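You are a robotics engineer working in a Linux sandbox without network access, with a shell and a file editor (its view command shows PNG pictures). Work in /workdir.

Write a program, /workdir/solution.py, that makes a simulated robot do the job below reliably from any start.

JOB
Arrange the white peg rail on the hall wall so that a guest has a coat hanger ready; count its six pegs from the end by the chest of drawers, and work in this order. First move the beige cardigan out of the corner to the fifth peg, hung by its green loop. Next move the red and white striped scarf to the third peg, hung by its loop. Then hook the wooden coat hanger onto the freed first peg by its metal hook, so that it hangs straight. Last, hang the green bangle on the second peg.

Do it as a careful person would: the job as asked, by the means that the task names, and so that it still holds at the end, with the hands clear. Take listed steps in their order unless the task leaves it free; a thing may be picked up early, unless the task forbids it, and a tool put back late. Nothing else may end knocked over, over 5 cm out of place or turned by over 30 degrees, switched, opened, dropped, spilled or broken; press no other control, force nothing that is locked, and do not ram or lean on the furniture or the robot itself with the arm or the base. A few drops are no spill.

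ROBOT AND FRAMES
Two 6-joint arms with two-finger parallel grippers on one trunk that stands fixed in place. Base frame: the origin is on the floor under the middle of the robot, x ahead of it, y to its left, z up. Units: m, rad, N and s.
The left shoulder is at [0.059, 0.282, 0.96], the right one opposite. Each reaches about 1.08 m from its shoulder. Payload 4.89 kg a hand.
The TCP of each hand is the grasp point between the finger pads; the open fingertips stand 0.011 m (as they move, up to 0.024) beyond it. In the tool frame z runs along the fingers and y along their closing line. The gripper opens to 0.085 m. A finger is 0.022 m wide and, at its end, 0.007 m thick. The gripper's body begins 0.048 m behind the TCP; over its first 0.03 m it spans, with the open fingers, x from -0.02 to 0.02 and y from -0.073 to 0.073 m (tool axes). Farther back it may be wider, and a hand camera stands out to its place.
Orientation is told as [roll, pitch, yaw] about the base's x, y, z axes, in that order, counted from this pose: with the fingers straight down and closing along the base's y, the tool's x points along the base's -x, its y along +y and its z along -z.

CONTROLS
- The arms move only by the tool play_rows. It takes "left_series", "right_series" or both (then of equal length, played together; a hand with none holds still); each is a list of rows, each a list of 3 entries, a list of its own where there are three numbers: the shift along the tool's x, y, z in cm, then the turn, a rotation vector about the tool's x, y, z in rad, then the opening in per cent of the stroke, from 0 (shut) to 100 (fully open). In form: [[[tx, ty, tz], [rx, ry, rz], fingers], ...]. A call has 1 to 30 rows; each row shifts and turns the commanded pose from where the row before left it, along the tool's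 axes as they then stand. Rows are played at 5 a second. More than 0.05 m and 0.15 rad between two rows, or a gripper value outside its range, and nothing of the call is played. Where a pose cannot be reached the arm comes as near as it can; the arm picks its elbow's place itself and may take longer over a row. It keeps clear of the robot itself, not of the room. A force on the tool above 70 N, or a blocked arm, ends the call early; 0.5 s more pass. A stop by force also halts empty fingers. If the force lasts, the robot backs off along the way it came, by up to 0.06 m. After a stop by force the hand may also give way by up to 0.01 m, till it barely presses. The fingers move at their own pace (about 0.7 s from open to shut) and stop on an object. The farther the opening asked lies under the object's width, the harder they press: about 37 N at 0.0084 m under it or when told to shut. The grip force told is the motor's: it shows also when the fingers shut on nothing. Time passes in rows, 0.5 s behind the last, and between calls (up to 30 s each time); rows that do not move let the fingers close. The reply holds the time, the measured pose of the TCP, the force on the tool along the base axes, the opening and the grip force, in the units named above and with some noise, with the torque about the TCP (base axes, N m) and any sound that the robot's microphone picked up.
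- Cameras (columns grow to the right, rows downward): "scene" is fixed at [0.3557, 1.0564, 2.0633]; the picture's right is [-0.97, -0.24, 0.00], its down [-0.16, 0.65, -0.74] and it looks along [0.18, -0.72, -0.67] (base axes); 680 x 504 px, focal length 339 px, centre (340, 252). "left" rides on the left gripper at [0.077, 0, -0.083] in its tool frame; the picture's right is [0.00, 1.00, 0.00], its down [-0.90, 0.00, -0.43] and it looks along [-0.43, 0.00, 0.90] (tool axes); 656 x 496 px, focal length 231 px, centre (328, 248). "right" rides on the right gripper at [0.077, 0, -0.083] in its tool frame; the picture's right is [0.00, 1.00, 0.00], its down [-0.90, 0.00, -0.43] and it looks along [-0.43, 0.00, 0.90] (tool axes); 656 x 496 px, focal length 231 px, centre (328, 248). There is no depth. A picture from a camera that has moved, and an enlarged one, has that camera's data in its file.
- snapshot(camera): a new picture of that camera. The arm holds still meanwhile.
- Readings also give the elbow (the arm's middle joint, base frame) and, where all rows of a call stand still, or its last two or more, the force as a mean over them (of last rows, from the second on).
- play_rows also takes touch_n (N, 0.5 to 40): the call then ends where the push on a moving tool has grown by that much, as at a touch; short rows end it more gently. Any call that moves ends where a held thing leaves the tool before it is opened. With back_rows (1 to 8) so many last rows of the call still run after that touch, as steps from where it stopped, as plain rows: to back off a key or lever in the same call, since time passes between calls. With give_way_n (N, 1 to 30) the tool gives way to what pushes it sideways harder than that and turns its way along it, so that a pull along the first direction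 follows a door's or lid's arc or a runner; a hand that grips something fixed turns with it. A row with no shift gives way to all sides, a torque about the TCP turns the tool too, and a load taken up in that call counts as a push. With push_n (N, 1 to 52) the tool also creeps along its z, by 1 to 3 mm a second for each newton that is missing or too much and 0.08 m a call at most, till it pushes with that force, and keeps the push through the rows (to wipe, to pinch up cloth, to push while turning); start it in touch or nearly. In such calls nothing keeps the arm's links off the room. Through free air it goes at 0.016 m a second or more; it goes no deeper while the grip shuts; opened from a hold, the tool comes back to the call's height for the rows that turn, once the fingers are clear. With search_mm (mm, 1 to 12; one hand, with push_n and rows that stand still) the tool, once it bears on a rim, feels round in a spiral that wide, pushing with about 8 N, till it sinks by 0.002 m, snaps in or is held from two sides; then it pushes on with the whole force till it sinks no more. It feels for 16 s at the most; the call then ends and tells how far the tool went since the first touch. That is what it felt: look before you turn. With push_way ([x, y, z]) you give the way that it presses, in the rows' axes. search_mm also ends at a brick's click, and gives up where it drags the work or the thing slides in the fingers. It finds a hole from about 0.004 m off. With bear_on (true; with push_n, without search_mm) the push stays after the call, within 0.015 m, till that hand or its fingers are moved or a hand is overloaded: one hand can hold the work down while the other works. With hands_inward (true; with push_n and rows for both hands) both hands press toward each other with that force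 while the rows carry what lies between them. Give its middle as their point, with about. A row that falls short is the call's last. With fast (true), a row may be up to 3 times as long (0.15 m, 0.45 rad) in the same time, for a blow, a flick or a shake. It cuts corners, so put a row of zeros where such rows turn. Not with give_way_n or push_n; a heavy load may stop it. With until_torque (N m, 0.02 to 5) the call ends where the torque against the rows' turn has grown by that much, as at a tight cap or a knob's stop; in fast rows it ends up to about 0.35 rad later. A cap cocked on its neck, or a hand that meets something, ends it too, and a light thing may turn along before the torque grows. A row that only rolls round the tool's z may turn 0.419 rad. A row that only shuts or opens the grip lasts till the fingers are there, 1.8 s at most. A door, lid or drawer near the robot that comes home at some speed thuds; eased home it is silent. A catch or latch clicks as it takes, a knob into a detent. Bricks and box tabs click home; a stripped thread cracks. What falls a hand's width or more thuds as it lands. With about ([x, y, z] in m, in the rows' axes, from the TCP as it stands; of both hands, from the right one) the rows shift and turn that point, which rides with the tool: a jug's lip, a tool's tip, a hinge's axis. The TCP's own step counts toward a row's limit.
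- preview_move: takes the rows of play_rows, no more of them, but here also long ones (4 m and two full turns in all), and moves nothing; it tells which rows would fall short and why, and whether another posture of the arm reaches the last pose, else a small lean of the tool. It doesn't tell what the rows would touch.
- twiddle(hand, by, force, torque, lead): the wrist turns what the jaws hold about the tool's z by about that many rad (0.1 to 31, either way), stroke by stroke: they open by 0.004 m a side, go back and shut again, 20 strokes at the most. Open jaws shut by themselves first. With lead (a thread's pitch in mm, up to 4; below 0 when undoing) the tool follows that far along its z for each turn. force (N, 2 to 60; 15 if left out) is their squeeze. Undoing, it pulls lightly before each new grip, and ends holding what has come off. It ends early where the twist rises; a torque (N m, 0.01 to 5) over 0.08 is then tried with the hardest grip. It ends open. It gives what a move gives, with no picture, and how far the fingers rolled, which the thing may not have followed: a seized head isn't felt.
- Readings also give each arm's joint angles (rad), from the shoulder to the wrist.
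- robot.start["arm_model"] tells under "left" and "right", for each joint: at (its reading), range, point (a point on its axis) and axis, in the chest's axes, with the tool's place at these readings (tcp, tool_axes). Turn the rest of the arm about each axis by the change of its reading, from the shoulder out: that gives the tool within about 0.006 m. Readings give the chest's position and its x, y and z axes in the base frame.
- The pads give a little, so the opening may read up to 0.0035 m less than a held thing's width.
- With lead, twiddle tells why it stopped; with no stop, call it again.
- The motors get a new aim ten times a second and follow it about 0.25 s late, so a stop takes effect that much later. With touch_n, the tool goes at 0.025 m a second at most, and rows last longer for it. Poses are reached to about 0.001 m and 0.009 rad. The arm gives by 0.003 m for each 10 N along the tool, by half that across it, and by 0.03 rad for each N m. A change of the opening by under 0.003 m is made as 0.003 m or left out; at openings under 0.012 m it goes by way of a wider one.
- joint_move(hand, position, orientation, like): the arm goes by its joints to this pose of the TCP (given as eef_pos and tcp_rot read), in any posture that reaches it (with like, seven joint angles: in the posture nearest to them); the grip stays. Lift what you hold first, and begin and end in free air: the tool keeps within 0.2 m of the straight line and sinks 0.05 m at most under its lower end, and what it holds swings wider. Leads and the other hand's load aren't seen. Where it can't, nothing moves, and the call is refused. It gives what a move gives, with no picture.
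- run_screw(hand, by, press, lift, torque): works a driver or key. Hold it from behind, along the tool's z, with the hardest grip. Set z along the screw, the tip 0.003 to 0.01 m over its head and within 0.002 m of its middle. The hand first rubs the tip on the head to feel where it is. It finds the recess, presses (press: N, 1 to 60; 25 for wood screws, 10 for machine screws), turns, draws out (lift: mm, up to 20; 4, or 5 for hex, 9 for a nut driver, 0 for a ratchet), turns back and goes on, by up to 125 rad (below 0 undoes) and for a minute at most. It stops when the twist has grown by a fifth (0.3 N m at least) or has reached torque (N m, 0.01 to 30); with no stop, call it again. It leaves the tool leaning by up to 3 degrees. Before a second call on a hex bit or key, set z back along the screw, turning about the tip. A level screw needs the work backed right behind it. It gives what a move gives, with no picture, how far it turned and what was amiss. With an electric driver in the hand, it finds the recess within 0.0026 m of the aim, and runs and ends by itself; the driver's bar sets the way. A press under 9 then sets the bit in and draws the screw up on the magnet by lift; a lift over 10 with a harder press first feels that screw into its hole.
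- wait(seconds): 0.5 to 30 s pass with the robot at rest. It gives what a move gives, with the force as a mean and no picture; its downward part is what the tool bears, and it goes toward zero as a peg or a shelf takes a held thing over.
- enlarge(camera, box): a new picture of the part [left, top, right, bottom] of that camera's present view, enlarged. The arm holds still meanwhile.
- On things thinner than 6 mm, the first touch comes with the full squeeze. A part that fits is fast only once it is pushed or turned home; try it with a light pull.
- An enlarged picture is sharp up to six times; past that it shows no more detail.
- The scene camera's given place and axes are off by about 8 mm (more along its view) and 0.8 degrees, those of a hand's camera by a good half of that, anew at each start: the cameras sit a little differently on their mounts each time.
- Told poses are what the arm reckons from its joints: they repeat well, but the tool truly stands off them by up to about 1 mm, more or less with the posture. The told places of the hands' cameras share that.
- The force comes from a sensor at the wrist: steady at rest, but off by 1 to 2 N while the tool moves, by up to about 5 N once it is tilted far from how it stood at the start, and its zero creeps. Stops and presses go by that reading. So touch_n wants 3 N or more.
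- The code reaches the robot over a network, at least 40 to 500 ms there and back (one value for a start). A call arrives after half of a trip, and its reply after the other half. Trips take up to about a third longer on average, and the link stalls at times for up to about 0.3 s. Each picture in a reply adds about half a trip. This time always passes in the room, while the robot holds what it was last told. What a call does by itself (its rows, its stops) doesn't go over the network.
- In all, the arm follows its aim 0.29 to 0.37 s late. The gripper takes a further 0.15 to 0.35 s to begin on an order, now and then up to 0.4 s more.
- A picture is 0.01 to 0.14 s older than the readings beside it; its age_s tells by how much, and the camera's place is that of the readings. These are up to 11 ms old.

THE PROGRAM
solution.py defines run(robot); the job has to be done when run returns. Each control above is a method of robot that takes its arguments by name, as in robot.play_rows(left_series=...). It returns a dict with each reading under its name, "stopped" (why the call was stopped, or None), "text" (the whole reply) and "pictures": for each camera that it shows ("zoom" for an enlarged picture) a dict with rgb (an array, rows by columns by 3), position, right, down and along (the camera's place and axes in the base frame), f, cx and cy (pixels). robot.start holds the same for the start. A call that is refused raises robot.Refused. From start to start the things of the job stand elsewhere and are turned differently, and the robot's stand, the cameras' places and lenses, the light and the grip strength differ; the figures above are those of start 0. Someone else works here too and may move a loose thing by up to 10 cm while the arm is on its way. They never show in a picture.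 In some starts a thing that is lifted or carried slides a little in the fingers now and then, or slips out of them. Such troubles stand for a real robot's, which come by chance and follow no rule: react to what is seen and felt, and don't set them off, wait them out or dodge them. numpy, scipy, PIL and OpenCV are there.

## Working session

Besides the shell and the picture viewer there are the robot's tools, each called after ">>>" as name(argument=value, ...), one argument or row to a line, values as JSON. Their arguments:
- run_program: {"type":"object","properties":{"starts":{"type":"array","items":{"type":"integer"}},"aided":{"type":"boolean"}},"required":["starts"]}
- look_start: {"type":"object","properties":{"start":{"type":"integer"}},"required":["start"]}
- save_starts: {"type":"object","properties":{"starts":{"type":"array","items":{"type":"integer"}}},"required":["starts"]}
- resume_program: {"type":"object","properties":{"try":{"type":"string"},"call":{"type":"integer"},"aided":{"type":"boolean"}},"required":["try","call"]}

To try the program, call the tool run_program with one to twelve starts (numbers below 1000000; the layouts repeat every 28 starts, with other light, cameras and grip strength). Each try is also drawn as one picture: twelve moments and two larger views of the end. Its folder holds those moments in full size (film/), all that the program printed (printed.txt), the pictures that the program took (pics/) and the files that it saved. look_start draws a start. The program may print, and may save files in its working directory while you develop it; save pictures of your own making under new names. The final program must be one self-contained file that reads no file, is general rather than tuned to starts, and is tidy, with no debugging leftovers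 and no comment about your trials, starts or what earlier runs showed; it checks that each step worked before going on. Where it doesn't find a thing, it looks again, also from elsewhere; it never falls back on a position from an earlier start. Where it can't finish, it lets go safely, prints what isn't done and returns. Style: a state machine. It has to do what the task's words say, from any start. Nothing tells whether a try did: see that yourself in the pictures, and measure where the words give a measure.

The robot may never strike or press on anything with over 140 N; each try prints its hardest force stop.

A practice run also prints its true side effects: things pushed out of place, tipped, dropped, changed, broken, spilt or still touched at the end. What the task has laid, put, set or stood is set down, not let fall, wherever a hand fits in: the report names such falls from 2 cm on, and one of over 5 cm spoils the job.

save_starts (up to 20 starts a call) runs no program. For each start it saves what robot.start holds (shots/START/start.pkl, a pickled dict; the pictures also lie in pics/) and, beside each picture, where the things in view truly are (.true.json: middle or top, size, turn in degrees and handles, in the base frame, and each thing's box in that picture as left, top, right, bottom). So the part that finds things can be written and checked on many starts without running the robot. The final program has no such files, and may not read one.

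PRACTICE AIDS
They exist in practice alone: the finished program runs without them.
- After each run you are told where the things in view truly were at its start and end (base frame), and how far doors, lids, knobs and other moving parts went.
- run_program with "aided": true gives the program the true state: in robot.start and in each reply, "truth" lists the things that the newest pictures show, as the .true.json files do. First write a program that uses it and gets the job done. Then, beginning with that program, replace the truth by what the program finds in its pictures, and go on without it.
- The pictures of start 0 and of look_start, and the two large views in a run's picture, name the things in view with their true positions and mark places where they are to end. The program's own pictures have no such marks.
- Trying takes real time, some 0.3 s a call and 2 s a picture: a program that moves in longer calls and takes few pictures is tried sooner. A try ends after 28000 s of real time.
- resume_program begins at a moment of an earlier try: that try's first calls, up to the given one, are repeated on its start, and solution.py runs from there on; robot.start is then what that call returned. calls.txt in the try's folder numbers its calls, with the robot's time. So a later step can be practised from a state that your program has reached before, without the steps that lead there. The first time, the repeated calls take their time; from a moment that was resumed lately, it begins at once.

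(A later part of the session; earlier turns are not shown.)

```bash
cd /workdir && wc -l src/*.py && cat src/d_things.py
```

```text
   86 src/a_base.py
  192 src/b_see.py
  142 src/c_arm.py
  349 src/d_things.py
   97 src/e_job.py
  866 total


# ---------------------------------------------------------------------------------------- hall

class Hall:
    """The two arms, and what they have seen of the wall."""

    def __init__(self, robot):
        readings = dict(robot.start)
        self.left, self.right = self.arms = Arm(robot, "left", readings), Arm(robot, "right", readings)
        self.rail, self.views = None, []

    def peg(self, number, x=0, y=0, z=0):
        """A place given in mm from the top of this peg."""
        return self.rail + mm(x, y - 125 * (number - 1), z)

    def survey(self, aside):
        """Find the rail, with each hand looking at the wall from two heights."""
        views = []
        for arm, y in ((self.left, 0.12 + aside), (self.right, -0.25 + aside)):
            arm.asked = arm.STROKE
            arm.travel((mm(440, 340 * arm.side, 1300), facing_wall(0, 60)),
                       (np.array([0.5, y, 1.46]), facing_wall(0, -5)))
            low = arm.picture()
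            arm.travel((np.array([0.5, y, 1.68]), facing_wall(0, 8)))
            high = arm.picture()
            mount, share = mount_of(View(high, UNMOVED))
            require(share > 0.6, f"the {arm.name} camera does not see its gripper well")
            arm.mount = mount
            views.append([View(low, mount), View(high, mount)])
        rail, score = rail_in(views[0] + views[1])
        require(score > 0.4, "the rail is not in sight")
        self.rail, self.views = rail, views

    def park(self, arm):
        pose = self.peg(1, -240, 250 if arm is self.left else -500, -60), facing_wall()
        if not arm.is_at(pose):
            arm.travel(pose)

    def other(self, arm):
        return self.right if arm is self.left else self.left

    def watch(self, arm):
        """Bring the other hand's camera to where it sees what this hand holds before pegs 1 and 2."""
        self.other(arm).travel((self.peg(2, -280, -205 * arm.side, -20), facing_wall(25 * arm.side, 15)))

    def views_of_peg(self, arm, number):
        """Pairs of views of this peg, each pair with a new viewpoint."""
        self.park(self.other(arm))
        side, views = 1 if arm is self.left or number > 3 else -1, []
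        for y, z in ((200, 10), (30, 10), (170, -50), (0, -50)):
            arm.travel((self.peg(number, -200, side * y, z), facing_wall(-15 * side, 10 + z / 5)))
            views.append(arm.look())
            if len(views) > 1:
                yield views[-2:]

    def views_of_chest(self):
        """Views of the top of the chest of drawers, each from a new place."""
        self.park(self.right)
        for x, y, pitch in ((-240, 450, 98), (-170, 300, 90), (-280, 600, 104)):
            self.left.travel((self.peg(1, x, y, -360), facing_wall(0, pitch)))
            yield self.left.look()


# -------------------------------------------------------------------------------------- things

class Thing:
    """Something to hang up. Each kind gives its measures:

    NAME, GOAL   what it is called, and the peg it belongs on
    OUTLINE      its edges; SHADE tells them from the wall, and HUNG lists the axes it may hang with
    OPEN, WIDTH  the opening that clears it, and the range of openings of a good grip
    WAY          its poses from before a peg onto it, measured from the peg
    BORNE        the change of force (N) that shows that the peg bears it
    SEATED       how far along the peg (mm) its eye has to end at least, to be safely behind the knob
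    """

    LIKENESS = 0.45
    DETOURS = mm((0, 0, 0), (-4, 0, 5), (0, 0, -4), (-8, -5, 9), (3, 5, 3))

    def __init__(self, hall):
        self.hall, self.arm = hall, hall.left
        self.grasp = None  # the tool's pose, measured from the thing
        self.hung = None  # the pose in which it was last seen on its own peg

    def way(self, peg, detour=0):
        """The tool's poses that bring the thing onto this peg."""
        return [compose(shifted(step, self.hall.peg(peg) + detour), self.grasp) for step in self.WAY]

    def spot(self, views, peg):
        poses = [(self.hall.peg(peg, -3, 0, -27), axes) for axes in self.HUNG]
        return search(views, self.SHADE, self.OUTLINE, poses, grid((42, 10, 8), 2), 1.2)

    def pose_on(self, peg):
        """How the thing hangs on this peg; None if it is not there."""
        for views in self.hall.views_of_peg(self.arm, peg):
            pose, score = self.spot(views, peg)
            if score > 0.45:
                return fit(views, self.SHADE, self.OUTLINE, pose, (4, 4, 4, 40, 40, 40), (4, 3))[0]
        return None

    def is_done(self):
        self.hung = self.pose_on(self.GOAL)
        return self.hung is not None and self.hung[0][0] > self.hall.peg(self.GOAL, self.SEATED)[0]

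    def is_held(self):
        return self.arm.asked == 0 and self.arm.opening > 0.002

    def grip(self):
        self.arm.grip(0)
        require(self.WIDTH[0] < self.arm.opening < self.WIDTH[1], "the fingers did not get a good grip")

    def release(self):
        self.arm.grip(self.OPEN)
        self.arm.withdraw(0.11)

    def unhook(self, peg, pose):
        """Take the thing, which hangs there in this pose, off a peg."""
        arm, at = self.arm, compose(pose, self.grasp)
        arm.asked = self.OPEN
        arm.travel(backed(at, 0.12), backed(at, 0.07))
        require(arm.feel(at, touch=7), "the fingers met something on their way in")
        self.grip()
        for detour in self.DETOURS:
            if arm.feel(shifted(at, 0.007 * Z), touch=12) and arm.thread(*self.way(peg, detour)[-2::-1], touch=7):
                return
            require(self.is_held(), "it left the fingers")
        arm.feel(at, touch=12)
        raise Setback("it does not come off its peg")

    def hook_on(self, peg):
        """Pass the eye over the peg, lower it until the peg bears it, and let go."""
        for detour in self.DETOURS:
            before, past_knob, *rest = way = self.way(peg, detour)
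            self.arm.move(before, speed=0.07)
            if self.arm.thread(past_knob):
                for pose in rest:
                    if self.arm.strain(pose) < 0.015:
                        self.arm.feel(pose)
                if self.is_held() and self.arm.settle(self.BORNE):
                    return self.release()
                require(self.is_held(), "it left the fingers")
                require(self.arm.feel(*way[::-1], touch=12), "it caught on the peg")
            require(self.is_held(), "it left the fingers")
        raise Setback("it does not go onto the peg")


class Garment(Thing):
    """Moved from peg to peg, held across its loop."""

    HUNG = [about(Z, yaw) for yaw in (-15, 0, 15)]
    OPEN = Arm.STROKE

    def __init__(self, hall):
        super().__init__(hall)
        self.source = self.target = None

    def cost(self, plan):
        """Pegs left to go after this move, and much more for what the arm cannot reach."""
        arm, grasp, target = plan
        poses = [compose(shifted(self.WAY[-1], self.hall.peg(peg)), grasp) for peg in (self.source, target)]
        return abs(self.GOAL - target) + 100 * arm.strain(*poses)

    def take(self):
        self.source = max(range(1, 7), key=lambda peg: max(self.spot(pair, peg)[1] for pair in self.hall.views))
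        plans = [(arm, grasp, target) for arm, grasp in self.grasps() for target in self.STOPS]
        self.arm, self.grasp, self.target = min(plans, key=self.cost)
        pose = self.pose_on(self.source)
        require(pose is not None, "its loop is not on the rail")
        self.unhook(self.source, (pose[0], np.eye(3)))

    def hang(self):
        self.hook_on(self.target)

    def put_back(self):
        self.hook_on(self.source)


class Cardigan(Garment):
    NAME, GOAL, STOPS = "cardigan", 5, (5,)
    OUTLINE = rod([(19, -14, -19), (11.5, -15, -1), (-7, -15.5, 23), (-10, -11, 34), (-8, -1, 39),
                   (-11, 12, 32), (-4, 15.5, 17.5), (10.5, 14.5, 3), (18.5, 13, -19)], 2, 6)
    SHADE = staticmethod(greenness)
    WIDTH, BORNE, SEATED = mm(54, 74), 3.6, -31
    WAY = [(mm(*eye), np.eye(3)) for eye in ((-85, -4, -16), (-23, -4, -16), (-15, 0, -22))]

    def grasps(self):
        """Only the right arm reaches the corner; it comes in askew to keep off the side wall."""
        return [(self.hall.right, (mm(-4, 0, -2), facing_wall(-10)))]


class Scarf(Garment):
    NAME, GOAL, STOPS = "scarf", 3, (3, 2)
    OUTLINE = np.vstack([rod([(-23.5, -18.5, -19), (-16.5, -16.5, 0), (-7, -13.5, 15), (-5.5, -10, 22)], 2.2, 6),
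                         rod([(-23, 10, -19), (-10.5, 17, 4), (-5, 16.5, 16.5), (-6, 13.5, 23)], 2.2, 6)])
    SHADE = staticmethod(redness)
    WIDTH, BORNE, SEATED = mm(48, 70), 2.6, -26
    WAY = [(mm(*eye), np.eye(3)) for eye in ((-84, 3, -8), (-22, 3, -10), (-17, 0, -19))]

    def grasps(self):
        """Either arm, coming in from its own side."""
        return [(arm, (mm(-14, 13 * arm.side, -2), facing_wall(-25 * arm.side, -6))) for arm in self.hall.arms]


class LooseThing(Thing):
    """Picked off the chest of drawers by the left arm.

    LYING lists the axes it may lie with, CHEST_SHADE tells it from the chest's top,
    and STEP (mm) is how finely that top is searched for it."""

    def __init__(self, hall):
        super().__init__(hall)
        self.picked_at = None

    def find(self):
        poses = [(self.hall.peg(1, -230, 510, -756.5), axes) for axes in self.LYING]
        shifts = grid((300, 460, 0), self.STEP)
        for view in self.hall.views_of_chest():
            pose, score = search([view], self.CHEST_SHADE, self.OUTLINE, poses, shifts, self.STEP / 3)
            if score > 0.58:
                return fit([view], self.CHEST_SHADE, self.OUTLINE, pose, (10, 10, 0, 0, 0, 50), (5, 3))[0]
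        raise Setback("it is not on the chest of drawers")

    def cost(self, at):
        """The arm's strain in this pose of the tool, and how far its camera stands too close to the wall."""
        camera = at[0] + 0.08 * at[1][:, 0]
        return self.arm.strain(at) + max(0, camera[0] - self.hall.rail[0])

    def take(self):
        pose = self.hung or self.find()
        self.grasp = min(self.grasps(pose), key=lambda grasp: self.cost(compose(pose, grasp)))
        self.hall.watch(self.arm)
        if self.hung:
            self.unhook(self.GOAL, pose)
        else:
            self.pick(pose)

    def pick(self, pose):
        """Look again from close by, feel for the chest's top, and grip just above it."""
        arm = self.arm
        arm.asked = self.OPEN
        arm.travel(*self.over(compose(pose, self.grasp))[::-1])
        view = arm.look()
        pose, score = search([view], self.CHEST_SHADE, self.OUTLINE, [pose], grid((9, 9, 0), 1.5), 2.5)
        require(score > 0.28, "it is no longer where it lay")
        pose, _ = fit([view], self.CHEST_SHADE, self.OUTLINE, pose, (4, 4, 0, 0, 0, 20), (8, 5))
        at = compose(pose, self.grasp)
        arm.feel(shifted(at, 0.025 * Z), shifted(at, 0.007 * Z))
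        arm.feel(shifted(at, -0.012 * Z), touch=4, speed=0.008)
        self.picked_at = shifted(arm.pose, (fingertip(self.WIDTH.mean()) - fingertip(self.OPEN) + 0.0005) * Z)
        require(self.picked_at[0][2] < at[0][2] + 0.006, "the fingers came down on something")
        arm.move(self.picked_at)
        self.grip()

    @staticmethod
    def over(at):
        """Two poses over a grasp, the lower first; they slant, as the mirror stands out from the wall."""
        return shifted(at, 0.05 * Z), shifted(at, mm(-40, 0, 140))

    def way_up(self):
        """From where it lay to before its peg. The hand is levelled over the middle of the chest."""
        before = self.way(self.GOAL)[0]
        level = self.arm.rolled(self.hall.peg(1, -170, 380, -420), X, self.arm.posture(before).roll)
        return [self.over(self.picked_at)[0], level, backed(before, 0.07), before]

    def measure_grasp(self):
        """See how the thing sits in the fingers now; a turn in them is made up for where the arm's reach allows."""
        tool, outline = self.arm.pose, placed(self.OUTLINE, inverse(self.grasp))
        views = [arm.look() for arm in self.hall.arms]
        poses = [(tool[0], tool[1] @ about(Y, pivot) @ about(X, tip))
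                 for pivot in range(-39, 40, 3) for tip in range(-12, 13, 4)]
        pose, score = search(views, self.SHADE, outline, poses, grid((20, 0, 8), 2) @ tool[1].T, 2.5)
        require(score > 0.2, "it sits badly in the fingers")
        pose, _ = fit(views, self.SHADE, outline, pose, (4, 1.5, 2, 40, 80, 40), (8, 5, 4))
        seen = compose(self.grasp, compose(inverse(pose), tool))
        left_askew = compose((np.zeros(3), self.grasp[1] @ seen[1].T), seen)
        on_peg = shifted(self.WAY[2], self.hall.peg(self.GOAL))
        self.grasp = min(seen, left_askew, key=lambda grasp: self.arm.strain(compose(on_peg, grasp)))

    def hang(self):
        if not self.hung:
            self.arm.travel(*self.way_up())
        self.measure_grasp()
        self.hook_on(self.GOAL)

    def put_back(self):
        way = self.way_up()
        nearest = np.argmin([np.linalg.norm(position - self.arm.pose[0]) for position, _ in way])
        self.arm.travel(*way[nearest::-1])
        self.arm.feel(self.picked_at)
        self.release()


class Hanger(LooseThing):
    """It goes on tilted, to pass the scarf, and is levelled close to the board, behind the scarf."""

    NAME, GOAL = "coat hanger", 1
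    OUTLINE, STEP, LIKENESS = hanger_outline(), 8, 0.3
    SHADE, CHEST_SHADE = staticmethod(brownness), staticmethod(paleness)
    LYING = [about(Z, yaw) for yaw in range(0, 360, 4)]
    HUNG = [about(Z, yaw) @ on_wall(tilt) for yaw in range(-12, 31, 6) for tilt in range(-15, 16, 3)]
    OPEN, WIDTH, BORNE, SEATED = 0.058, mm(31, 43), 2.1, -26
    WAY = [(mm(*eye), on_wall(tilt)) for *eye, tilt in (
        (-110, 0, -4, 26), (-12, 0, -6, 26), (31, 0, -22, 26), (31, 0, -22, 17), (31, 0, -22, 8), (31, -1, -22, 0))]

    def grasps(self, _):
        """Across one shoulder, the camera toward the hook or away from it."""
        return [(mm(-72, -101.7, 16.5), tool_axes(-Z, about(Z, angle) @ X)) for angle in (28, 208)]

    def way_up(self):
        """The wrist rolls first, where the hanger has room to swing round."""
        low, level, *rest = super().way_up()
        room = self.hall.peg(1, -265, 380, -520)
        swing = [self.arm.rolled(room, -Z, self.arm.posture(pose).roll) for pose in (low, level)]
        return [*self.over(self.picked_at), *swing, level, *rest]

    def is_done(self):
        """Its bar has to be level and to lie along the wall."""
        return super().is_done() and all(abs(self.hung[1][[0, 2], 0]) < np.sin(np.radians([12, 5])))


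class Bangle(LooseThing):
    """It goes on askew, which favours the arm's reach, and is turned square well behind the knob."""

    NAME, GOAL = "bangle", 2
    OUTLINE, STEP = rod(circle(34.5, 20), 4), 4.5
    SHADE = CHEST_SHADE = staticmethod(greenness)
    LYING, HUNG = [about(Z, -90)], [about(Z, yaw) @ on_wall(0) for yaw in range(-48, 49, 8)]
    OPEN, WIDTH, BORNE, SEATED = 0.024, mm(2.5, 14), 1.6, 3

    @property
    def WAY(self):
        return [(mm(*eye), about(Z, -yaw * self.arm.side) @ about(Y, -5) @ on_wall(0)) for *eye, yaw in (
            (-100, 0, -10, 26), (-38, 0, -12, 26), (-18, 0, -24, 26), (13, 0, -28, 6))]

    def take(self):
        """Off its peg, it is taken squarely, by the nearer arm."""
        self.arm = self.hall.left
        if self.hung:
            self.hung = self.hung[0], on_wall(0)
            self.arm = min(self.hall.arms, key=lambda arm: np.linalg.norm(self.hung[0] - arm.base))
        super().take()

    def grasps(self, pose):
        """By its near or lower side; where it lies close to the wall, the hand leans away from that."""
        if self.hung:
            return [(mm(0, -34.5, 12), DOWN)]
        lean = np.interp(pose[0][0] - self.hall.rail[0], (-0.04, 0.02), (0, 9))
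        return [(mm(0, -34.5, 19), about(X, lean) @ DOWN)]
```

```bash
cd /workdir && cat src/a_base.py src/e_job.py; cat dev/build.sh dev/sm.py dev/sl.sh
```

```text
"""Arrange the hall peg rail: cardigan to peg 5, scarf to peg 3, hanger on peg 1, bangle on peg 2.

The robot faces the wall, so the pegs point along -x and are counted along -y. Places are in the
base frame and in metres; mm() marks measures given in millimetres. A pose is (position, axes).
The pose of a thing is that of its eye: the loop, hook or ring that goes over a peg.
"""
from collections import Counter, namedtuple
from enum import Enum

import cv2
import numpy as np
from scipy import ndimage
from scipy.optimize import least_squares
from scipy.spatial.transform import Rotation

X, Y, Z = np.eye(3)
UNMOVED = np.zeros(3), np.eye(3)


def mm(*values):
    return np.array(values, float) / 1000


def unit(v):
    return v / np.linalg.norm(v, axis=-1, keepdims=True)


def turn(vector):
    return Rotation.from_rotvec(vector).as_matrix()


def turn_between(a, b):
    """The rotation vector, in the axes a, that takes them to the axes b."""
    return Rotation.from_matrix(a.T @ b).as_rotvec()


def about(axis, degrees):
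    return turn(axis * np.radians(degrees))


def tool_axes(z, x):
    return np.column_stack([x, np.cross(z, x), z])


DOWN = tool_axes(-Z, -X)


def facing_wall(yaw=0, pitch=0, roll=0):
    """Tool axes that point at the wall, the camera below; a positive pitch points down."""
    return about(Z, yaw) @ about(Y, pitch) @ about(X, roll) @ tool_axes(X, -Z)


def on_wall(tilt):
    """The axes of a flat thing that faces the robot, y up but for the tilt."""
    return about(X, tilt) @ np.column_stack([-Y, Z, -X])


def compose(a, b):
    return a[0] + a[1] @ b[0], a[1] @ b[1]


def inverse(pose):
    return -pose[1].T @ pose[0], pose[1].T


def backed(pose, distance):
    """The pose drawn back along the fingers."""
    return pose[0] - distance * pose[1][:, 2], pose[1]


def shifted(pose, shift):
    return pose[0] + shift, pose[1]


def fingertip(opening):
    """How far the fingertips stand beyond the TCP at this opening."""
    return np.sqrt(0.057 ** 2 - (opening / 2 - 0.0055) ** 2) - 0.0327


class Setback(Exception):
    """A step did not work."""


def require(condition, reason):
    if not condition:
        raise Setback(reason)


# ------------------------------------------------------------------------------- state machine

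State = Enum("State", "SURVEY TAKE HANG CHECK REVIEW LET_GO PUT_BACK SET_DOWN FINISH END")


class Job:
    """Each state is a method that returns the next state, or raises a Setback."""

    ATTEMPTS = 10
    AFTER_SETBACK = {State.SURVEY: State.SURVEY, State.TAKE: State.LET_GO, State.HANG: State.PUT_BACK,
                     State.CHECK: State.CHECK, State.REVIEW: State.REVIEW, State.LET_GO: State.LET_GO,
                     State.PUT_BACK: State.SET_DOWN, State.SET_DOWN: State.LET_GO, State.FINISH: State.END}

    def __init__(self, robot):
        self.robot, self.hall = robot, Hall(robot)
        self.things = [kind(self.hall) for kind in (Cardigan, Scarf, Hanger, Bangle)]
        self.to_do = list(self.things)
        self.visits = Counter()

    @property
    def thing(self):
        return self.to_do[0] if self.to_do else None

    def run(self):
        state = State.SURVEY
        while state is not State.END:
            self.visits[state, self.thing] += 1
            if self.visits[state, self.thing] > self.ATTEMPTS:
                if state is State.LET_GO:
                    break  # a hand that is still caught stays where it is, open
                state = State.FINISH
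            try:
                state = getattr(self, state.name.lower())()
            except (Setback, self.robot.Refused) as reason:
                print(f"{state.name} {self.thing.NAME if self.thing else 'all'}: {reason}")
                state = self.AFTER_SETBACK[state]
        for thing in self.to_do:
            print(f"Not done: the {thing.NAME} does not hang on peg {thing.GOAL}.")

    def survey(self):
        self.hall.survey(aside=0.05 * ((self.visits[State.SURVEY, self.thing] - 1) % 3))
        return State.TAKE

    def take(self):
        self.thing.take()
        return State.HANG

    def hang(self):
        self.thing.hang()
        return State.CHECK

    def check(self):
        if not self.thing.is_done():
            return self.again()
        self.to_do.pop(0)
        return State.TAKE if self.to_do else State.REVIEW

    def review(self):
        """See that the later steps have not disturbed the earlier ones."""
        self.to_do = [thing for thing in self.things[:-1] if not thing.is_done()]
        return self.again() if self.to_do else State.FINISH

    def let_go(self):
        self.thing.release()
        return self.again()

    def put_back(self):
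        self.thing.arm.force()
        if self.thing.is_held():
            self.thing.arm.withdraw(0.08)
            self.thing.put_back()
        else:
            self.thing.release()
        return State.CHECK

    def set_down(self):
        """Lower what is still held until something bears it."""
        if self.thing.is_held():
            self.thing.arm.feel(shifted(self.thing.arm.pose, -0.8 * Z))
        self.thing.release()
        return State.CHECK

    def finish(self):
        if self.hall.rail is not None:
            for arm in self.hall.arms:
                self.hall.park(arm)
        return State.END

    def again(self):
        """A garment is sought in new views of the wall; a loose thing is sought as it is taken."""
        return State.SURVEY if isinstance(self.thing, Garment) else State.TAKE


def run(robot):
    Job(robot).run()
cd /workdir; cat src/a_base.py src/b_see.py src/c_arm.py src/d_things.py src/e_job.py $1 > solution.py; python -c "import ast;ast.parse(open('solution.py').read())"
import sys,glob,re
num=r'-?\d+\.?\d*'
for d in sorted(sum((glob.glob(f'/workdir/runs/{a}*') for a in sys.argv[1:]),[])):
    o=[]; last=None; peak=0
    for l in open(d+'/log.txt'):
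        v=[[float(x) for x in re.findall(num,b)] for b in re.findall(r'\[([^\]]*)\]',l)]; w=l.split(); I=lambda a:','.join(f'{x:.0f}' for x in a)
        if w[0]=='RAIL': o.append('R'+I(v[0]))
        elif w[0]=='search' and ('pose_on' in w[1] or w[1].startswith(('find','pick','measure'))):
            if 'review' not in l: o.append({'s':'','f':'f','p':'p','m':'m'}[w[1][0]]+w[2][1:])
        elif w[0]=='fit' and 'pose_on' in w[1] and 'review' not in w[1]: p=v[0]; o.append(f"({p[0]:.0f},{(p[1]+62)%125-62:.0f},{p[2]:.0f}"+(f" t{v[1][1]:.1f} {w[-1]}" if p[1]>-60 and 'is_done' in w[1] else f' y{v[1][2]+90:.0f}' if p[1]>-190 and 'is_done' in w[1] else '')+')')
        elif w[0]=='slide': o.append(f'slide[{I(v[0])} {I(v[1])}]'+(f'e[{I([a-b for a,b in zip(v[2],v[3])])}]' if len(v)>3 else ''))
        elif len(w)>3 and w[3].startswith('grip<grip'): o.append('G'+w[w.index('op')+1])
        elif len(w)>3 and w[3].startswith('force<settle'):
            if 'hook_on' in w[3]: f0=v[1]; z0=v[0][2]
            last=f'S{z0-v[0][2]:.0f}/{v[1][2]-f0[2]:.0f}N'
        elif last: o.append(last); last=None
        if 'STOP' in l and 'feel<pick' not in l: o.append(f'STOP@{w[0]}:{w[3]}')
    print(d.split('/')[-1],' '.join(o))
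# show log: dir from to
sed -E 's/ +/ /g; s/\[ /[/g; s/\. / /g; s/\.\]/]/g; s/STOP .{0,20}/STOP /' runs/$1/log.txt | awk -v a=$2 -v b=$3 '/^[0-9]/{n=$1} n>=a&&n<=b' | grep -v -e picture -e 'travel<views' -e 'travel<park' | cut -c1-190
```

```bash
cd /workdir && cat src/b_see.py src/c_arm.py
```

```text
# -------------------------------------------------------------------------------------- seeing

class View:
    """A picture, with its camera's place corrected for how the camera sits on its mount."""

    def __init__(self, picture, mount):
        told = Rotation.from_matrix(np.column_stack([picture[k] for k in ("right", "down", "along")])).as_matrix()
        self.position, self.axes = compose((np.array(picture["position"]), told), mount)
        self.f, self.centre = picture["f"], np.array([picture["cx"], picture["cy"]]) - 0.5
        self.rgb = cv2.GaussianBlur(np.asarray(picture["rgb"], np.float32), (0, 0), 0.8)

    def project(self, points):
        local = (points - self.position) @ self.axes
        return self.f * local[..., :2] / np.maximum(local[..., 2:], 1e-3) + self.centre


def sample(image, pixels, outside=np.nan):
    return ndimage.map_coordinates(image, [pixels[..., 1], pixels[..., 0]], order=1, cval=outside)


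def ratio(rgb, a, b):
    return np.log((rgb[..., a] + 12) / (rgb[..., b] + 12))


def darkness(rgb):
    return -rgb[..., 1] / 255


def paleness(rgb):
    return rgb[..., 1] / 255 + ratio(rgb, 1, 0)


def whiteness(rgb):
    return rgb[..., 2] / 255


def redness(rgb):
    return ratio(rgb, 0, 1)


def brownness(rgb):
    return ratio(rgb, 0, 2)


def greenness(rgb):
    return ratio(rgb, 1, 0)


def edge(corners, radius=0, spacing=12):
    """Rows of (point, direction, radius) along an edge that is rounded by that radius, all in mm.

    Seen from the camera, the thing lies to the right of the way from corner to corner."""
    corners, rows = np.array(corners, float), []
    for a, b in zip(corners, corners[1:]):
        count = max(1, round(np.linalg.norm(b - a) / spacing))
        rows += [[*(a + (b - a) * (i + 0.5) / count), *(b - a), radius] for i in range(count)]
    return np.array(rows) / 1000


def rod(corners, radius, spacing=12):
    return np.vstack([edge(corners, radius, spacing), edge(corners[::-1], radius, spacing)])


def circle(radius, count):
    angles = np.linspace(0, 2 * np.pi, count + 1)
    return radius * np.column_stack([np.sin(angles), np.cos(angles), 0 * angles])


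def placed(outline, pose):
    return np.hstack([pose[0] + outline[:, :3] @ pose[1].T, outline[:, 3:6] @ pose[1].T, outline[:, 6:]])


def gripper_outline():
    """The open gripper, in the axes of its camera."""
    half = np.array([
        [12.2, -71.5, -58.2, 12.2, -73.6, -42.1], [12.2, -72.8, -37.0, 12.1, -71.1, -35.2],
        [7.1, -67.3, -33.3, 6.9, -61.8, -31.1], [12.2, -56.3, -33.7, 12.0, -54.5, -29.7],
        [7.2, -55.9, -20.7, 6.8, -56.0, -10.0], [10.9, -49.2, -2.1, 10.95, -49.1, 5.7],
        [10.0, -48.5, 9.0, 9.8, -43.3, 9.2], [8.6, -42.6, 10.5, -8.3, -42.6, 10.9],
        [-10.9, -42.7, 6.4, -10.9, -42.7, -22.7], [16.9, -31.55, -46.5, 17.1, -24.2, -55.1],
        [7.9, -20.3, -51.5, 7.5, -16.65, -49.5], [10.2, -15.4, -50.1, 10.3, -15.4, -48.55],
        [10.2, -14.5, -48.27, 10.2, -8.35, -48.26], [10.2, -6.8, -48.56, 10.3, -0.84, -50.2]]).reshape(-1, 2, 3)
    pieces = np.vstack([half, half[:, ::-1] * [1, -1, 1]])
    outline = np.vstack([edge(piece, spacing=np.linalg.norm(piece[1] - piece[0]) / 4) for piece in pieces])
    camera = mm(76.5, 0, -83), about(Y, -25.48) @ about(Z, 90)
    return placed(outline, inverse(camera))


def board_outline():
    """The rail's board, measured from the middle of the top of peg 1."""
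    corners = [(39.5, 62.5, 28), (39.5, -687.5, 28), (39.5, -687.5, -61), (39.5, 62.5, -61), (39.5, 62.5, 28)]
    return np.vstack([edge(corners[i:i + 2], spacing=7 if i % 2 else 30) for i in range(4)])


def hanger_outline():
    """The hanger's wood, measured from the middle of its hook: x along its bar, y up."""
    top = [(-211, -162), (-158, -134), (-78, -91), (-43, -72), (-28, -65), (-14, -60.5), (0, -59.5)]
    under = [(188, -172.5), (122, -142), (82, -121), (62, -110.5), (41, -103.5), (20, -101.5), (0, -101)]
    top, under = ([(x, y, 0) for x, y in half] + [(-x, y, 0) for x, y in half[-2::-1]] for half in (top, under))
    return np.vstack([edge(top, 5), edge(under, 5), rod([(-195, -196.8, 0), (195, -196.8, 0)], 5.7, 24)])


GRIPPER, BOARD = gripper_outline(), board_outline()


def silhouette(view, outline, pose):
    """The outline's points as the camera sees them, and their outward normals in the picture."""
    centres, directions, radii = np.hsplit(placed(outline, pose), (3, 6))
    outward = unit(np.cross(directions, centres - view.position))
    return centres + radii * outward, unit(outward @ view.axes[:, :2])


def grid(half_size, step):
    """Shifts that fill a box, given in mm."""
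    ticks = [np.arange(-(h // step), h // step + 1) * step for h in half_size]
    return np.stack(np.meshgrid(*ticks), -1).reshape(-1, 3) / 1000


def search(views, shade, outline, poses, shifts, blur):
    """Of the poses, each under all the shifts, the one where the shade falls off across the outline best."""
    slopes = []
    for view in views:
        slope = np.dstack(np.gradient(cv2.GaussianBlur(-shade(view.rgb), (0, 0), blur))[::-1])
        size = np.linalg.norm(slope, axis=2, keepdims=True)
        slopes.append(slope / np.hypot(size, 3 * np.median(size) + 1e-4))
    found = []
    for pose in poses:
        score = 0
        for view, slope in zip(views, slopes):
            points, normals = silhouette(view, outline, pose)
            pixels = view.project(points + shifts[:, None]).astype(np.float32)
            score += np.einsum("spk,pk->s", cv2.remap(slope, pixels, None, cv2.INTER_LINEAR), normals)
        found.append((shifted(pose, shifts[score.argmax()]), score.max() / len(outline) / len(views)))
    return max(found, key=lambda candidate: candidate[1])


def find_edges(image, pixels, normals, reach):
    """The steepest fall of the image along each normal: its pixel, and whether it is distinct."""
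    steps = np.arange(-reach - 0.5, reach + 0.6, 0.25)
    profile = sample(image, pixels[:, None] + normals[:, None] * steps[:, None])
    fall, steps = np.nan_to_num(profile[:, :-4] - profile[:, 4:]), steps[2:-2]
    peak, peak_at = fall.max(1, keepdims=True), steps[fall.argmax(1)][:, None]
    weight = np.maximum(fall - 0.6 * peak, 1e-9) * (abs(steps - peak_at) < 2)
    offset = (weight @ steps / weight.sum(1))[:, None]
    return pixels + normals * offset, (peak[:, 0] > 0.012) & (abs(peak_at[:, 0]) < reach)


def fit(views, shade, outline, pose, play, reaches):
    """Lay the outline on the edges near it; play is the likely shift (mm) and turn (mrad) on its axes.

    Gives the pose and the share of the outline that then lies on an edge."""
    images, play = [shade(view.rgb) for view in views], mm(*play)

    def moved(x):
        return compose(pose, (x[:3] * play[:3], turn(x[3:6] * play[3:])))

    def misses(x):
        gaps = [np.sum((view.project(silhouette(view, outline, moved(x))[0]) - pixels) * normals, 1)[distinct]
                for view, (pixels, distinct, normals) in zip(views, edges)]
        return np.concatenate(gaps) + 0.5 * x[6]

    def cost(x):
        gaps = misses(x) / (0.12 * reach)
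        return np.concatenate([np.sign(gaps) * np.sqrt(2 * np.log1p(gaps ** 2 / 2)), x])

    best = np.zeros(7)
    for reach in reaches:
        edges = []
        for view, image in zip(views, images):
            points, normals = silhouette(view, outline, moved(best))
            edges.append((*find_edges(image, view.project(points), normals, reach), normals))
        best = least_squares(cost, best, max_nfev=30).x
    return moved(best), np.sum(abs(misses(best)) < 0.4 * reach) / len(outline) / len(views)


def mount_of(view):
    """How the camera sits on its mount, from the open gripper's outline before the wall; and how sure."""
    told = view.position, view.axes
    poses = [shifted(told, shift) for shift in grid((0, 0, 21), 1.5) @ view.axes.T]
    pose, _ = search([view], darkness, GRIPPER, poses, grid((11, 11, 0), 0.7) @ view.axes.T, 2.5)
    pose, share = fit([view], darkness, GRIPPER, pose, (3, 3, 5, 5, 5, 5), (7, 4, 3, 2))
    return compose(inverse(pose), told), share


def rail_in(views):
    """The top of peg 1, from views of the wall; and how sure."""
    poses = [(np.array([x, 0.15, 1.56]), np.eye(3)) for x in np.arange(0.62, 1.05, 0.008)]
    pose, score = search(views, whiteness, BOARD, poses, grid((0, 280, 90), 4), 1.5)
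    pose, _ = fit(views, whiteness, BOARD, pose, (20, 20, 20, 0, 0, 0), (6, 5))
    return pose[0], score


# ---------------------------------------------------------------------------------------- arms

Posture = namedtuple("Posture", "stretch roll zero_roll")


class Arm:
    """One arm with its gripper and its camera. Both arms share the dict of readings."""

    STROKE = 0.085
    HAND_LENGTH = 0.242
    MAX_STRETCH = 0.8155
    MAX_ROLL = np.radians(166)

    def __init__(self, robot, name, readings):
        self.robot, self.name, self.readings = robot, name, readings
        self.side = 1 if name == "left" else -1
        self.base = np.array([0.06, 0.42 * self.side, 0.96])
        self.asked = self.STROKE
        self.mount = UNMOVED

    def read(self, what):
        return np.array(self.readings[f"{self.name}_{what}"])

    @property
    def pose(self):
        return self.read("eef_pos"), Rotation.from_euler("xyz", self.read("tcp_rot")).as_matrix() @ DOWN

    @property
    def opening(self):
        return float(self.read("opening"))

    def picture(self):
        return self.robot.snapshot(camera=self.name)["pictures"][self.name]

    def look(self):
        return View(self.picture(), self.mount)

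    def posture(self, pose):
        """How the arm stands for this pose of the tool."""
        position, axes = pose
        wrist = position - self.HAND_LENGTH * axes[:, 2]
        x, y, _ = wrist - self.base
        azimuth = np.arctan2(y, x) + self.side * np.arcsin(min(1, 0.134 / np.hypot(x, y)))
        across = np.array([-np.sin(azimuth), np.cos(azimuth), 0])
        zero_roll = unit(np.cross(across, axes[:, 2]))
        forearm_end = wrist + 0.1 * zero_roll + self.side * 0.134 * across
        roll = np.arctan2(-zero_roll @ axes[:, 1], zero_roll @ axes[:, 0])
        return Posture(np.linalg.norm(forearm_end - self.base), roll, zero_roll)

    def strain(self, *poses):
        """How far the worst of the poses lies beyond the arm's reach or the wrist's roll; 0 if none does."""
        return max(max(0, p.stretch - self.MAX_STRETCH, abs(p.roll) - self.MAX_ROLL) for p in map(self.posture, poses))

    def rolled(self, position, z, roll):
        """The pose with the fingers along z and the wrist at this roll."""
        zero_roll = self.posture((position, tool_axes(z, z))).zero_roll
        return position, tool_axes(z, turn(roll * z) @ zero_roll)

    def play(self, rows, **options):
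        self.readings.update(self.robot.play_rows(**{f"{self.name}_series": rows}, **options))

    def row(self, shift=(0, 0, 0), rotation=(0, 0, 0)):
        return [[100 * float(s) for s in shift], [float(r) for r in rotation], 100 * self.asked / self.STROKE]

    def follow(self, poses, speed, **options):
        """Go in straight lines from pose to pose; False if the arm was stopped or fell short."""
        rows, reached = [], []
        for (position, axes), end in zip((self.pose, *poses), poses):
            shift, rotation = end[0] - position, turn_between(axes, end[1])
            count = int(max(np.linalg.norm(shift), 0.32 * np.linalg.norm(rotation)) / (0.2 * speed)) + 1
            for _ in range(count):
                rows.append(self.row(axes.T @ shift / count, rotation / count))
                position, axes = position + shift / count, axes @ turn(rotation / count)
                reached.append((position, axes))
        for first in range(0, len(rows), 30):
            self.play(rows[first:first + 30], **options)
            if self.readings["stopped"] or not self.is_at(reached[first:first + 30][-1], 0.015):
                return False
        return True

    def is_at(self, pose, within=0.004):
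        position, axes = self.pose
        return np.linalg.norm(pose[0] - position) < within and np.linalg.norm(turn_between(axes, pose[1])) < 0.05

    def move(self, *poses, speed=0.22):
        """Go in straight lines through free air."""
        if not self.follow(poses, speed):
            raise Setback(f"the {self.name} arm did not get through: {self.readings['stopped'] or 'out of reach'}")

    def feel(self, *poses, touch=5, speed=0.025):
        """Go slowly and stop at a touch; True if the last pose was reached."""
        untouched = self.follow(poses, speed, touch_n=touch)
        return self.is_at(poses[-1], 0.008 if untouched else 0.003)

    def withdraw(self, distance):
        """Draw back along the fingers, as far as leaves the wrist room before the shoulder."""
        position, axes = self.pose
        distance = np.clip((position[0] - 0.3) / max(axes[0, 2], 0.01) - self.HAND_LENGTH, 0.002, distance)
        require(self.feel(backed(self.pose, distance), touch=6) or not self.readings["stopped"],
                f"the {self.name} hand is caught")

    def thread(self, *poses, touch=5):
        """Feel along a narrow way; at a touch, go back along it and tell False."""
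        passed = [self.pose]
        for pose in poses:
            if not self.feel(pose, touch=touch):
                require(self.feel(*passed[::-1], touch=15), f"the {self.name} hand is caught")
                return False
            passed.append(pose)
        return True

    def sweep(self, start, *poses):
        """Close-set poses along a long way, with the wrist rolling within its range."""
        way = []
        for end in poses:
            first, last = self.posture(start).roll, self.posture(end).roll
            tip = np.arccos(np.clip(start[1][:, 2] @ end[1][:, 2], -1, 1))
            count = int(max(np.linalg.norm(end[0] - start[0]) / 0.04, np.hypot(last - first, tip) / 0.11)) + 1
            for t in np.arange(1, count + 1) / count:
                z = unit((1 - t) * start[1][:, 2] + t * end[1][:, 2])
                way.append(self.rolled((1 - t) * start[0] + t * end[0], z, (1 - t) * first + t * last))
            start = end
        return way

    def travel(self, *poses):
        self.move(*self.sweep(self.pose, *poses))

    def grip(self, opening):
        self.asked = opening
        self.play([self.row()])

    def force(self, lower=0):
        """The force on the tool at rest, after a small step down."""
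        self.play([self.row(-lower * Z @ self.pose[1])] + [self.row()] * 3)
        return self.read("force")

    def settle(self, borne):
        """Lower what is held in small steps until something takes this much force off the hand; else False."""
        free = self.force()
        return any((self.force(lower=0.0015) - free)[2] > borne for _ in range(15))
```

```bash
cd /workdir && cat dev/log.py; python dev/sm.py 042; ls runs | tail -12
```

```text
# ---- logging harness
import sys as _sys, time as _time
np.set_printoptions(precision=1,suppress=True,linewidth=200)
_LOG=open('log.txt','w'); _S={}
def _log(*a): print(*a,file=_LOG,flush=True)
def _rel(p): return np.round((np.array(p)-_S['P1'])*1000,1) if 'P1' in _S else np.round(np.array(p)*1000,1)
def _who(n=2):
    f=_sys._getframe(n); o=[]
    while f and f.f_code.co_name!='run':
        if f.f_code.co_name!='follow': o.append(f.f_code.co_name)
        f=f.f_back
    return '<'.join(x for x in o[:3] if x[0]!='<')
def _truth():
    j=_S['job']; rd=j.hall.left.readings
    if 'truth' not in rd or not j.thing: return ''
    t={t['name']:t for t in rd['truth']}.get({'coat hanger':'wooden hanger'}.get(j.thing.NAME,j.thing.NAME))
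    return f"| true {_rel(t['centre'])} {t['yaw']} {t['tilt']} h{(t['foot_top_z'][1]-t['foot_top_z'][0])*1000:.0f}" if t else ''
def _wrap(f):
    def g(*a,**k):
        r=f(*a,**k); w=_who()
        _log('   ',f.__name__,w,f'{r[1]:.2f}',*(() if 'mount' in w else (_rel(r[0][0]),np.degrees(Rotation.from_matrix(r[0][1]).as_euler('xyz')),_truth() if f.__name__=='fit' else '')))
        return r
    return g
search,fit=_wrap(search),_wrap(fit)
_play=Arm.play
def _p(self,rows,**o):
    r=_play(self,rows,**o); rd=self.readings; _S['n']=_S.get('n',0)+1
    _log(_S['n'],f"{rd['time']:.0f}s",self.name[0],_who(),_rel(self.pose[0]),'F',self.read('force'),f'op {self.opening*1000:.1f}',_truth(),('STOP '+rd['stopped'][:70]) if rd['stopped'] else '',rd.get('sound') or '')
    return r
Arm.play=_p
_pic=Arm.picture
def _pc(self):
    _S['n']+=1; _log(_S['n'],'picture',self.name); return _pic(self)
Arm.picture=_pc
_mg=LooseThing.measure_grasp
def _m(self):
    g=self.grasp; _mg(self); d=compose(inverse(self.grasp),g); p=compose(self.arm.pose,inverse(self.grasp))
    _log('    slide',d[0]*1000,np.degrees(turn_between(np.eye(3),d[1])),'middle',_rel(compose(p,(mm(0,-86.5*(self.GOAL==1),0),np.eye(3)))[0]),_truth())
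LooseThing.measure_grasp=_m
_sv=Hall.survey
def _s(self,aside):
    _sv(self,aside)
    _S['P1']=np.array([round((self.rail[0]-.746)/.05)*.05+.746,round((self.rail[1]-.0425)/.05)*.05+.0425,1.563]); _log('RAIL',_rel(self.rail))
    import pickle; pickle.dump([_S['P1'],self.rail]+[a.mount for a in self.arms],open('cal.pkl','wb'))
Hall.survey=_s
def run(robot):
    _S['job']=Job(robot); _S['job'].run()
042_start104 R-1,-2,-0 .75 (-28,-1,-28) G64.1 STOP@22:feel<hook_on<hang S6/7N .70 (-16,-1,-35) .97 (-14,-1,-28) G58.3 S5/4N .95 (-14,1,-28) f.90 p.55 G37.3 m.41 slide[2,-2,-0 -7,-3,-1]e[4,1,1] S7/5N .66 (27,-3,-29 t1.2 h241) f.91 p.94 G8.8 m.66 slide[-1,-0,-2 2,0,3]e[-3,-4,1] S0/4N .85 (28,-4,-35 y3) .70 .95 .68 (26,-2,-29 t1.1 -90.7])
042_start78 R-0,0,-0 .70 (-25,1,-28) G66.0 STOP@22:feel<hook_on<hang S7/8N .56 (-20,4,-28) .97 (-12,-1,-27) G58.4 S5/7N .97 (-13,2,-28) f.82 p.58 G37.6 m.59 slide[1,2,-2 13,-6,-1]e[1,2,2] S8/4N .86 (31,-1,-29 t0.7 h234) f.97 p.94 G6.4 m.60 slide[-0,-1,-5 0,2,0]e[-2,3,-0] S3/3N .89 (15,-0,-32 y-8) .59 .97 .87 (29,-1,-29 t0.8 -89.2])
042_start82 R-1,-0,-2 .81 (-27,-0,-29) G64.0 S6/5N .77 (-16,2,-34) .97 (-13,-1,-29) G59.2 S7/3N .97 (-15,2,-29) f.76 p.56 G37.2 m.56 slide[0,-0,1 -1,-1,0]e[3,0,-1] S7/2N .88 (29,-1,-31 t0.1 h233) f.98 p.93 G9.6 m.66 slide[-2,-2,-1 1,1,-4]e[1,0,-0] STOP@109:feel<hook_on<hang S1/3N .89 (11,0,-35 y-6) .75 .97 .88 (28,-1,-31 t0.1 -89.9])
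042_start84 R-1,1,0 .77 (-28,2,-28) G64.0 STOP@22:feel<hook_on<hang S11/5N .73 (-16,2,-33) .97 (-15,0,-28) G59.3 S6/7N .97 (-15,4,-28) f.92 p.54 G37.2 m.49 slide[4,-1,1 -1,-1,0]e[1,1,1] S8/4N .83 (25,-0,-29 t0.4 h234) f.94 p.11 f.98 p.95 G6.8 m.63 slide[-1,-1,-0 -1,1,0]e[-1,1,1] S2/3N .87 (15,2,-34 y-9) .72 .94 .82 (26,0,-29 t0.2 -90.3])
042_start87 R-2,0,0 .80 (-28,0,-27) G64.0 S8/7N .75 (-14,3,-34) .97 (-15,0,-28) G58.2 S6/4N .97 (-15,2,-28) f.90 p.67 G37.1 STOP@72:move<travel<hang .08 .06 .08 f.91 p.64 G37.1 m.44 slide[2,-1,1 -1,-1,0]e[2,-0,0] S8/4N .82 (29,0,-28 t-0.0 h235) f.98 p.95 G8.0 STOP@128:move<travel<hang .23 .20 .18 f.98 p.96 G9.3 m.66 slide[-0,1,-4 3,1,-1]e[-1,2,2] STOP@156:feel<hook_on<hang S1/4N .88 (14,2,-34 y-6) .71 .97 .80 (29,-0,-29 t-0.0 -89.9])
042_start91 R-2,-1,1 .80 (-29,-1,-27) G63.9 S12/5N .72 (-16,-0,-33) .97 (-16,0,-27) G58.8 S7/7N .96 (-15,2,-27) f.87 p.65 G37.2 m.45 slide[2,-0,2 -1,-1,0]e[3,-0,0] S9/4N .84 (27,-0,-28 t0.3 h233) f.91 p.08 f.67 p.95 G7.2 m.68 slide[0,-1,1 -0,1,-0]e[-0,-1,2] S2/3N .88 (11,1,-33 y3) .73 .97 .82 (27,-1,-28 t0.4 -90.3])
042_start92 R-1,-0,-0 .83 (-27,-1,-28) G64.0 S8/6N .76 (-16,2,-33) .98 (-15,-0,-28) G58.9 S7/3N .97 (-14,3,-28) f.90 p.50 G37.1 m.52 slide[-0,-1,1 -2,-1,-0]e[2,1,1] S7/4N .83 (27,-2,-28 t0.8 h236) f.88 p.92 G9.6 m.71 slide[2,-1,-1 1,1,3]e[-0,0,1] STOP@110:feel<hook_on<hang S1/5N .89 (11,0,-33 y0) .74 .96 .83 (26,-2,-28 t0.8 -90.4])
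042_start98 R-0,1,-1 .77 (-28,-0,-28) G64.0 S9/9N .73 (-12,2,-37) .98 (-14,-1,-30) G58.0 S10/4N .98 (-15,1,-30) f.86 p.62 G37.2 m.51 slide[0,-1,1 -1,-2,0]e[4,2,0] S7/4N .79 (26,0,-30 t0.6 h235) f.98 p.19 f.98 p.92 G9.6 m.67 slide[-1,-0,-0 0,0,0]e[0,2,2] STOP@132:feel<hook_on<hang S1/4N .90 (-15,4,-30 y-20) G10.0 m.66 slide[1,-1,6 1,-7,-0]e[2,0,1] STOP@154:feel<hook_on<hang STOP@155:feel<hook_on<hang S0/2N .85 (-18,-3,-31 y18) G10.0 m.66 slide[-5,0,10 -0,21,0]e[5,1,3] STOP@177:feel<hook_on<hang S0/3N .96 (-37,-4,-24 y24) G10.8 STOP@192:feel<thread<unhook m.79 slide[-8,-2,6 2,22,-0]e[5,-2,1] S2/2N .86 (-16,-3,-31 y18) G10.0 m.63 slide[-3,-1,7 0,5,-0]e[3,0,0] STOP@225:feel<hook_on<hang S2/3N .87 (7,-1,-34 y3) .72 .98 .79 (29,0,-30 t0.5 -90.8])
039_start81
039_start83
040_start78
041_start78
042_start104
042_start78
042_start82
042_start84
042_start87
042_start91
042_start92
042_start98
```

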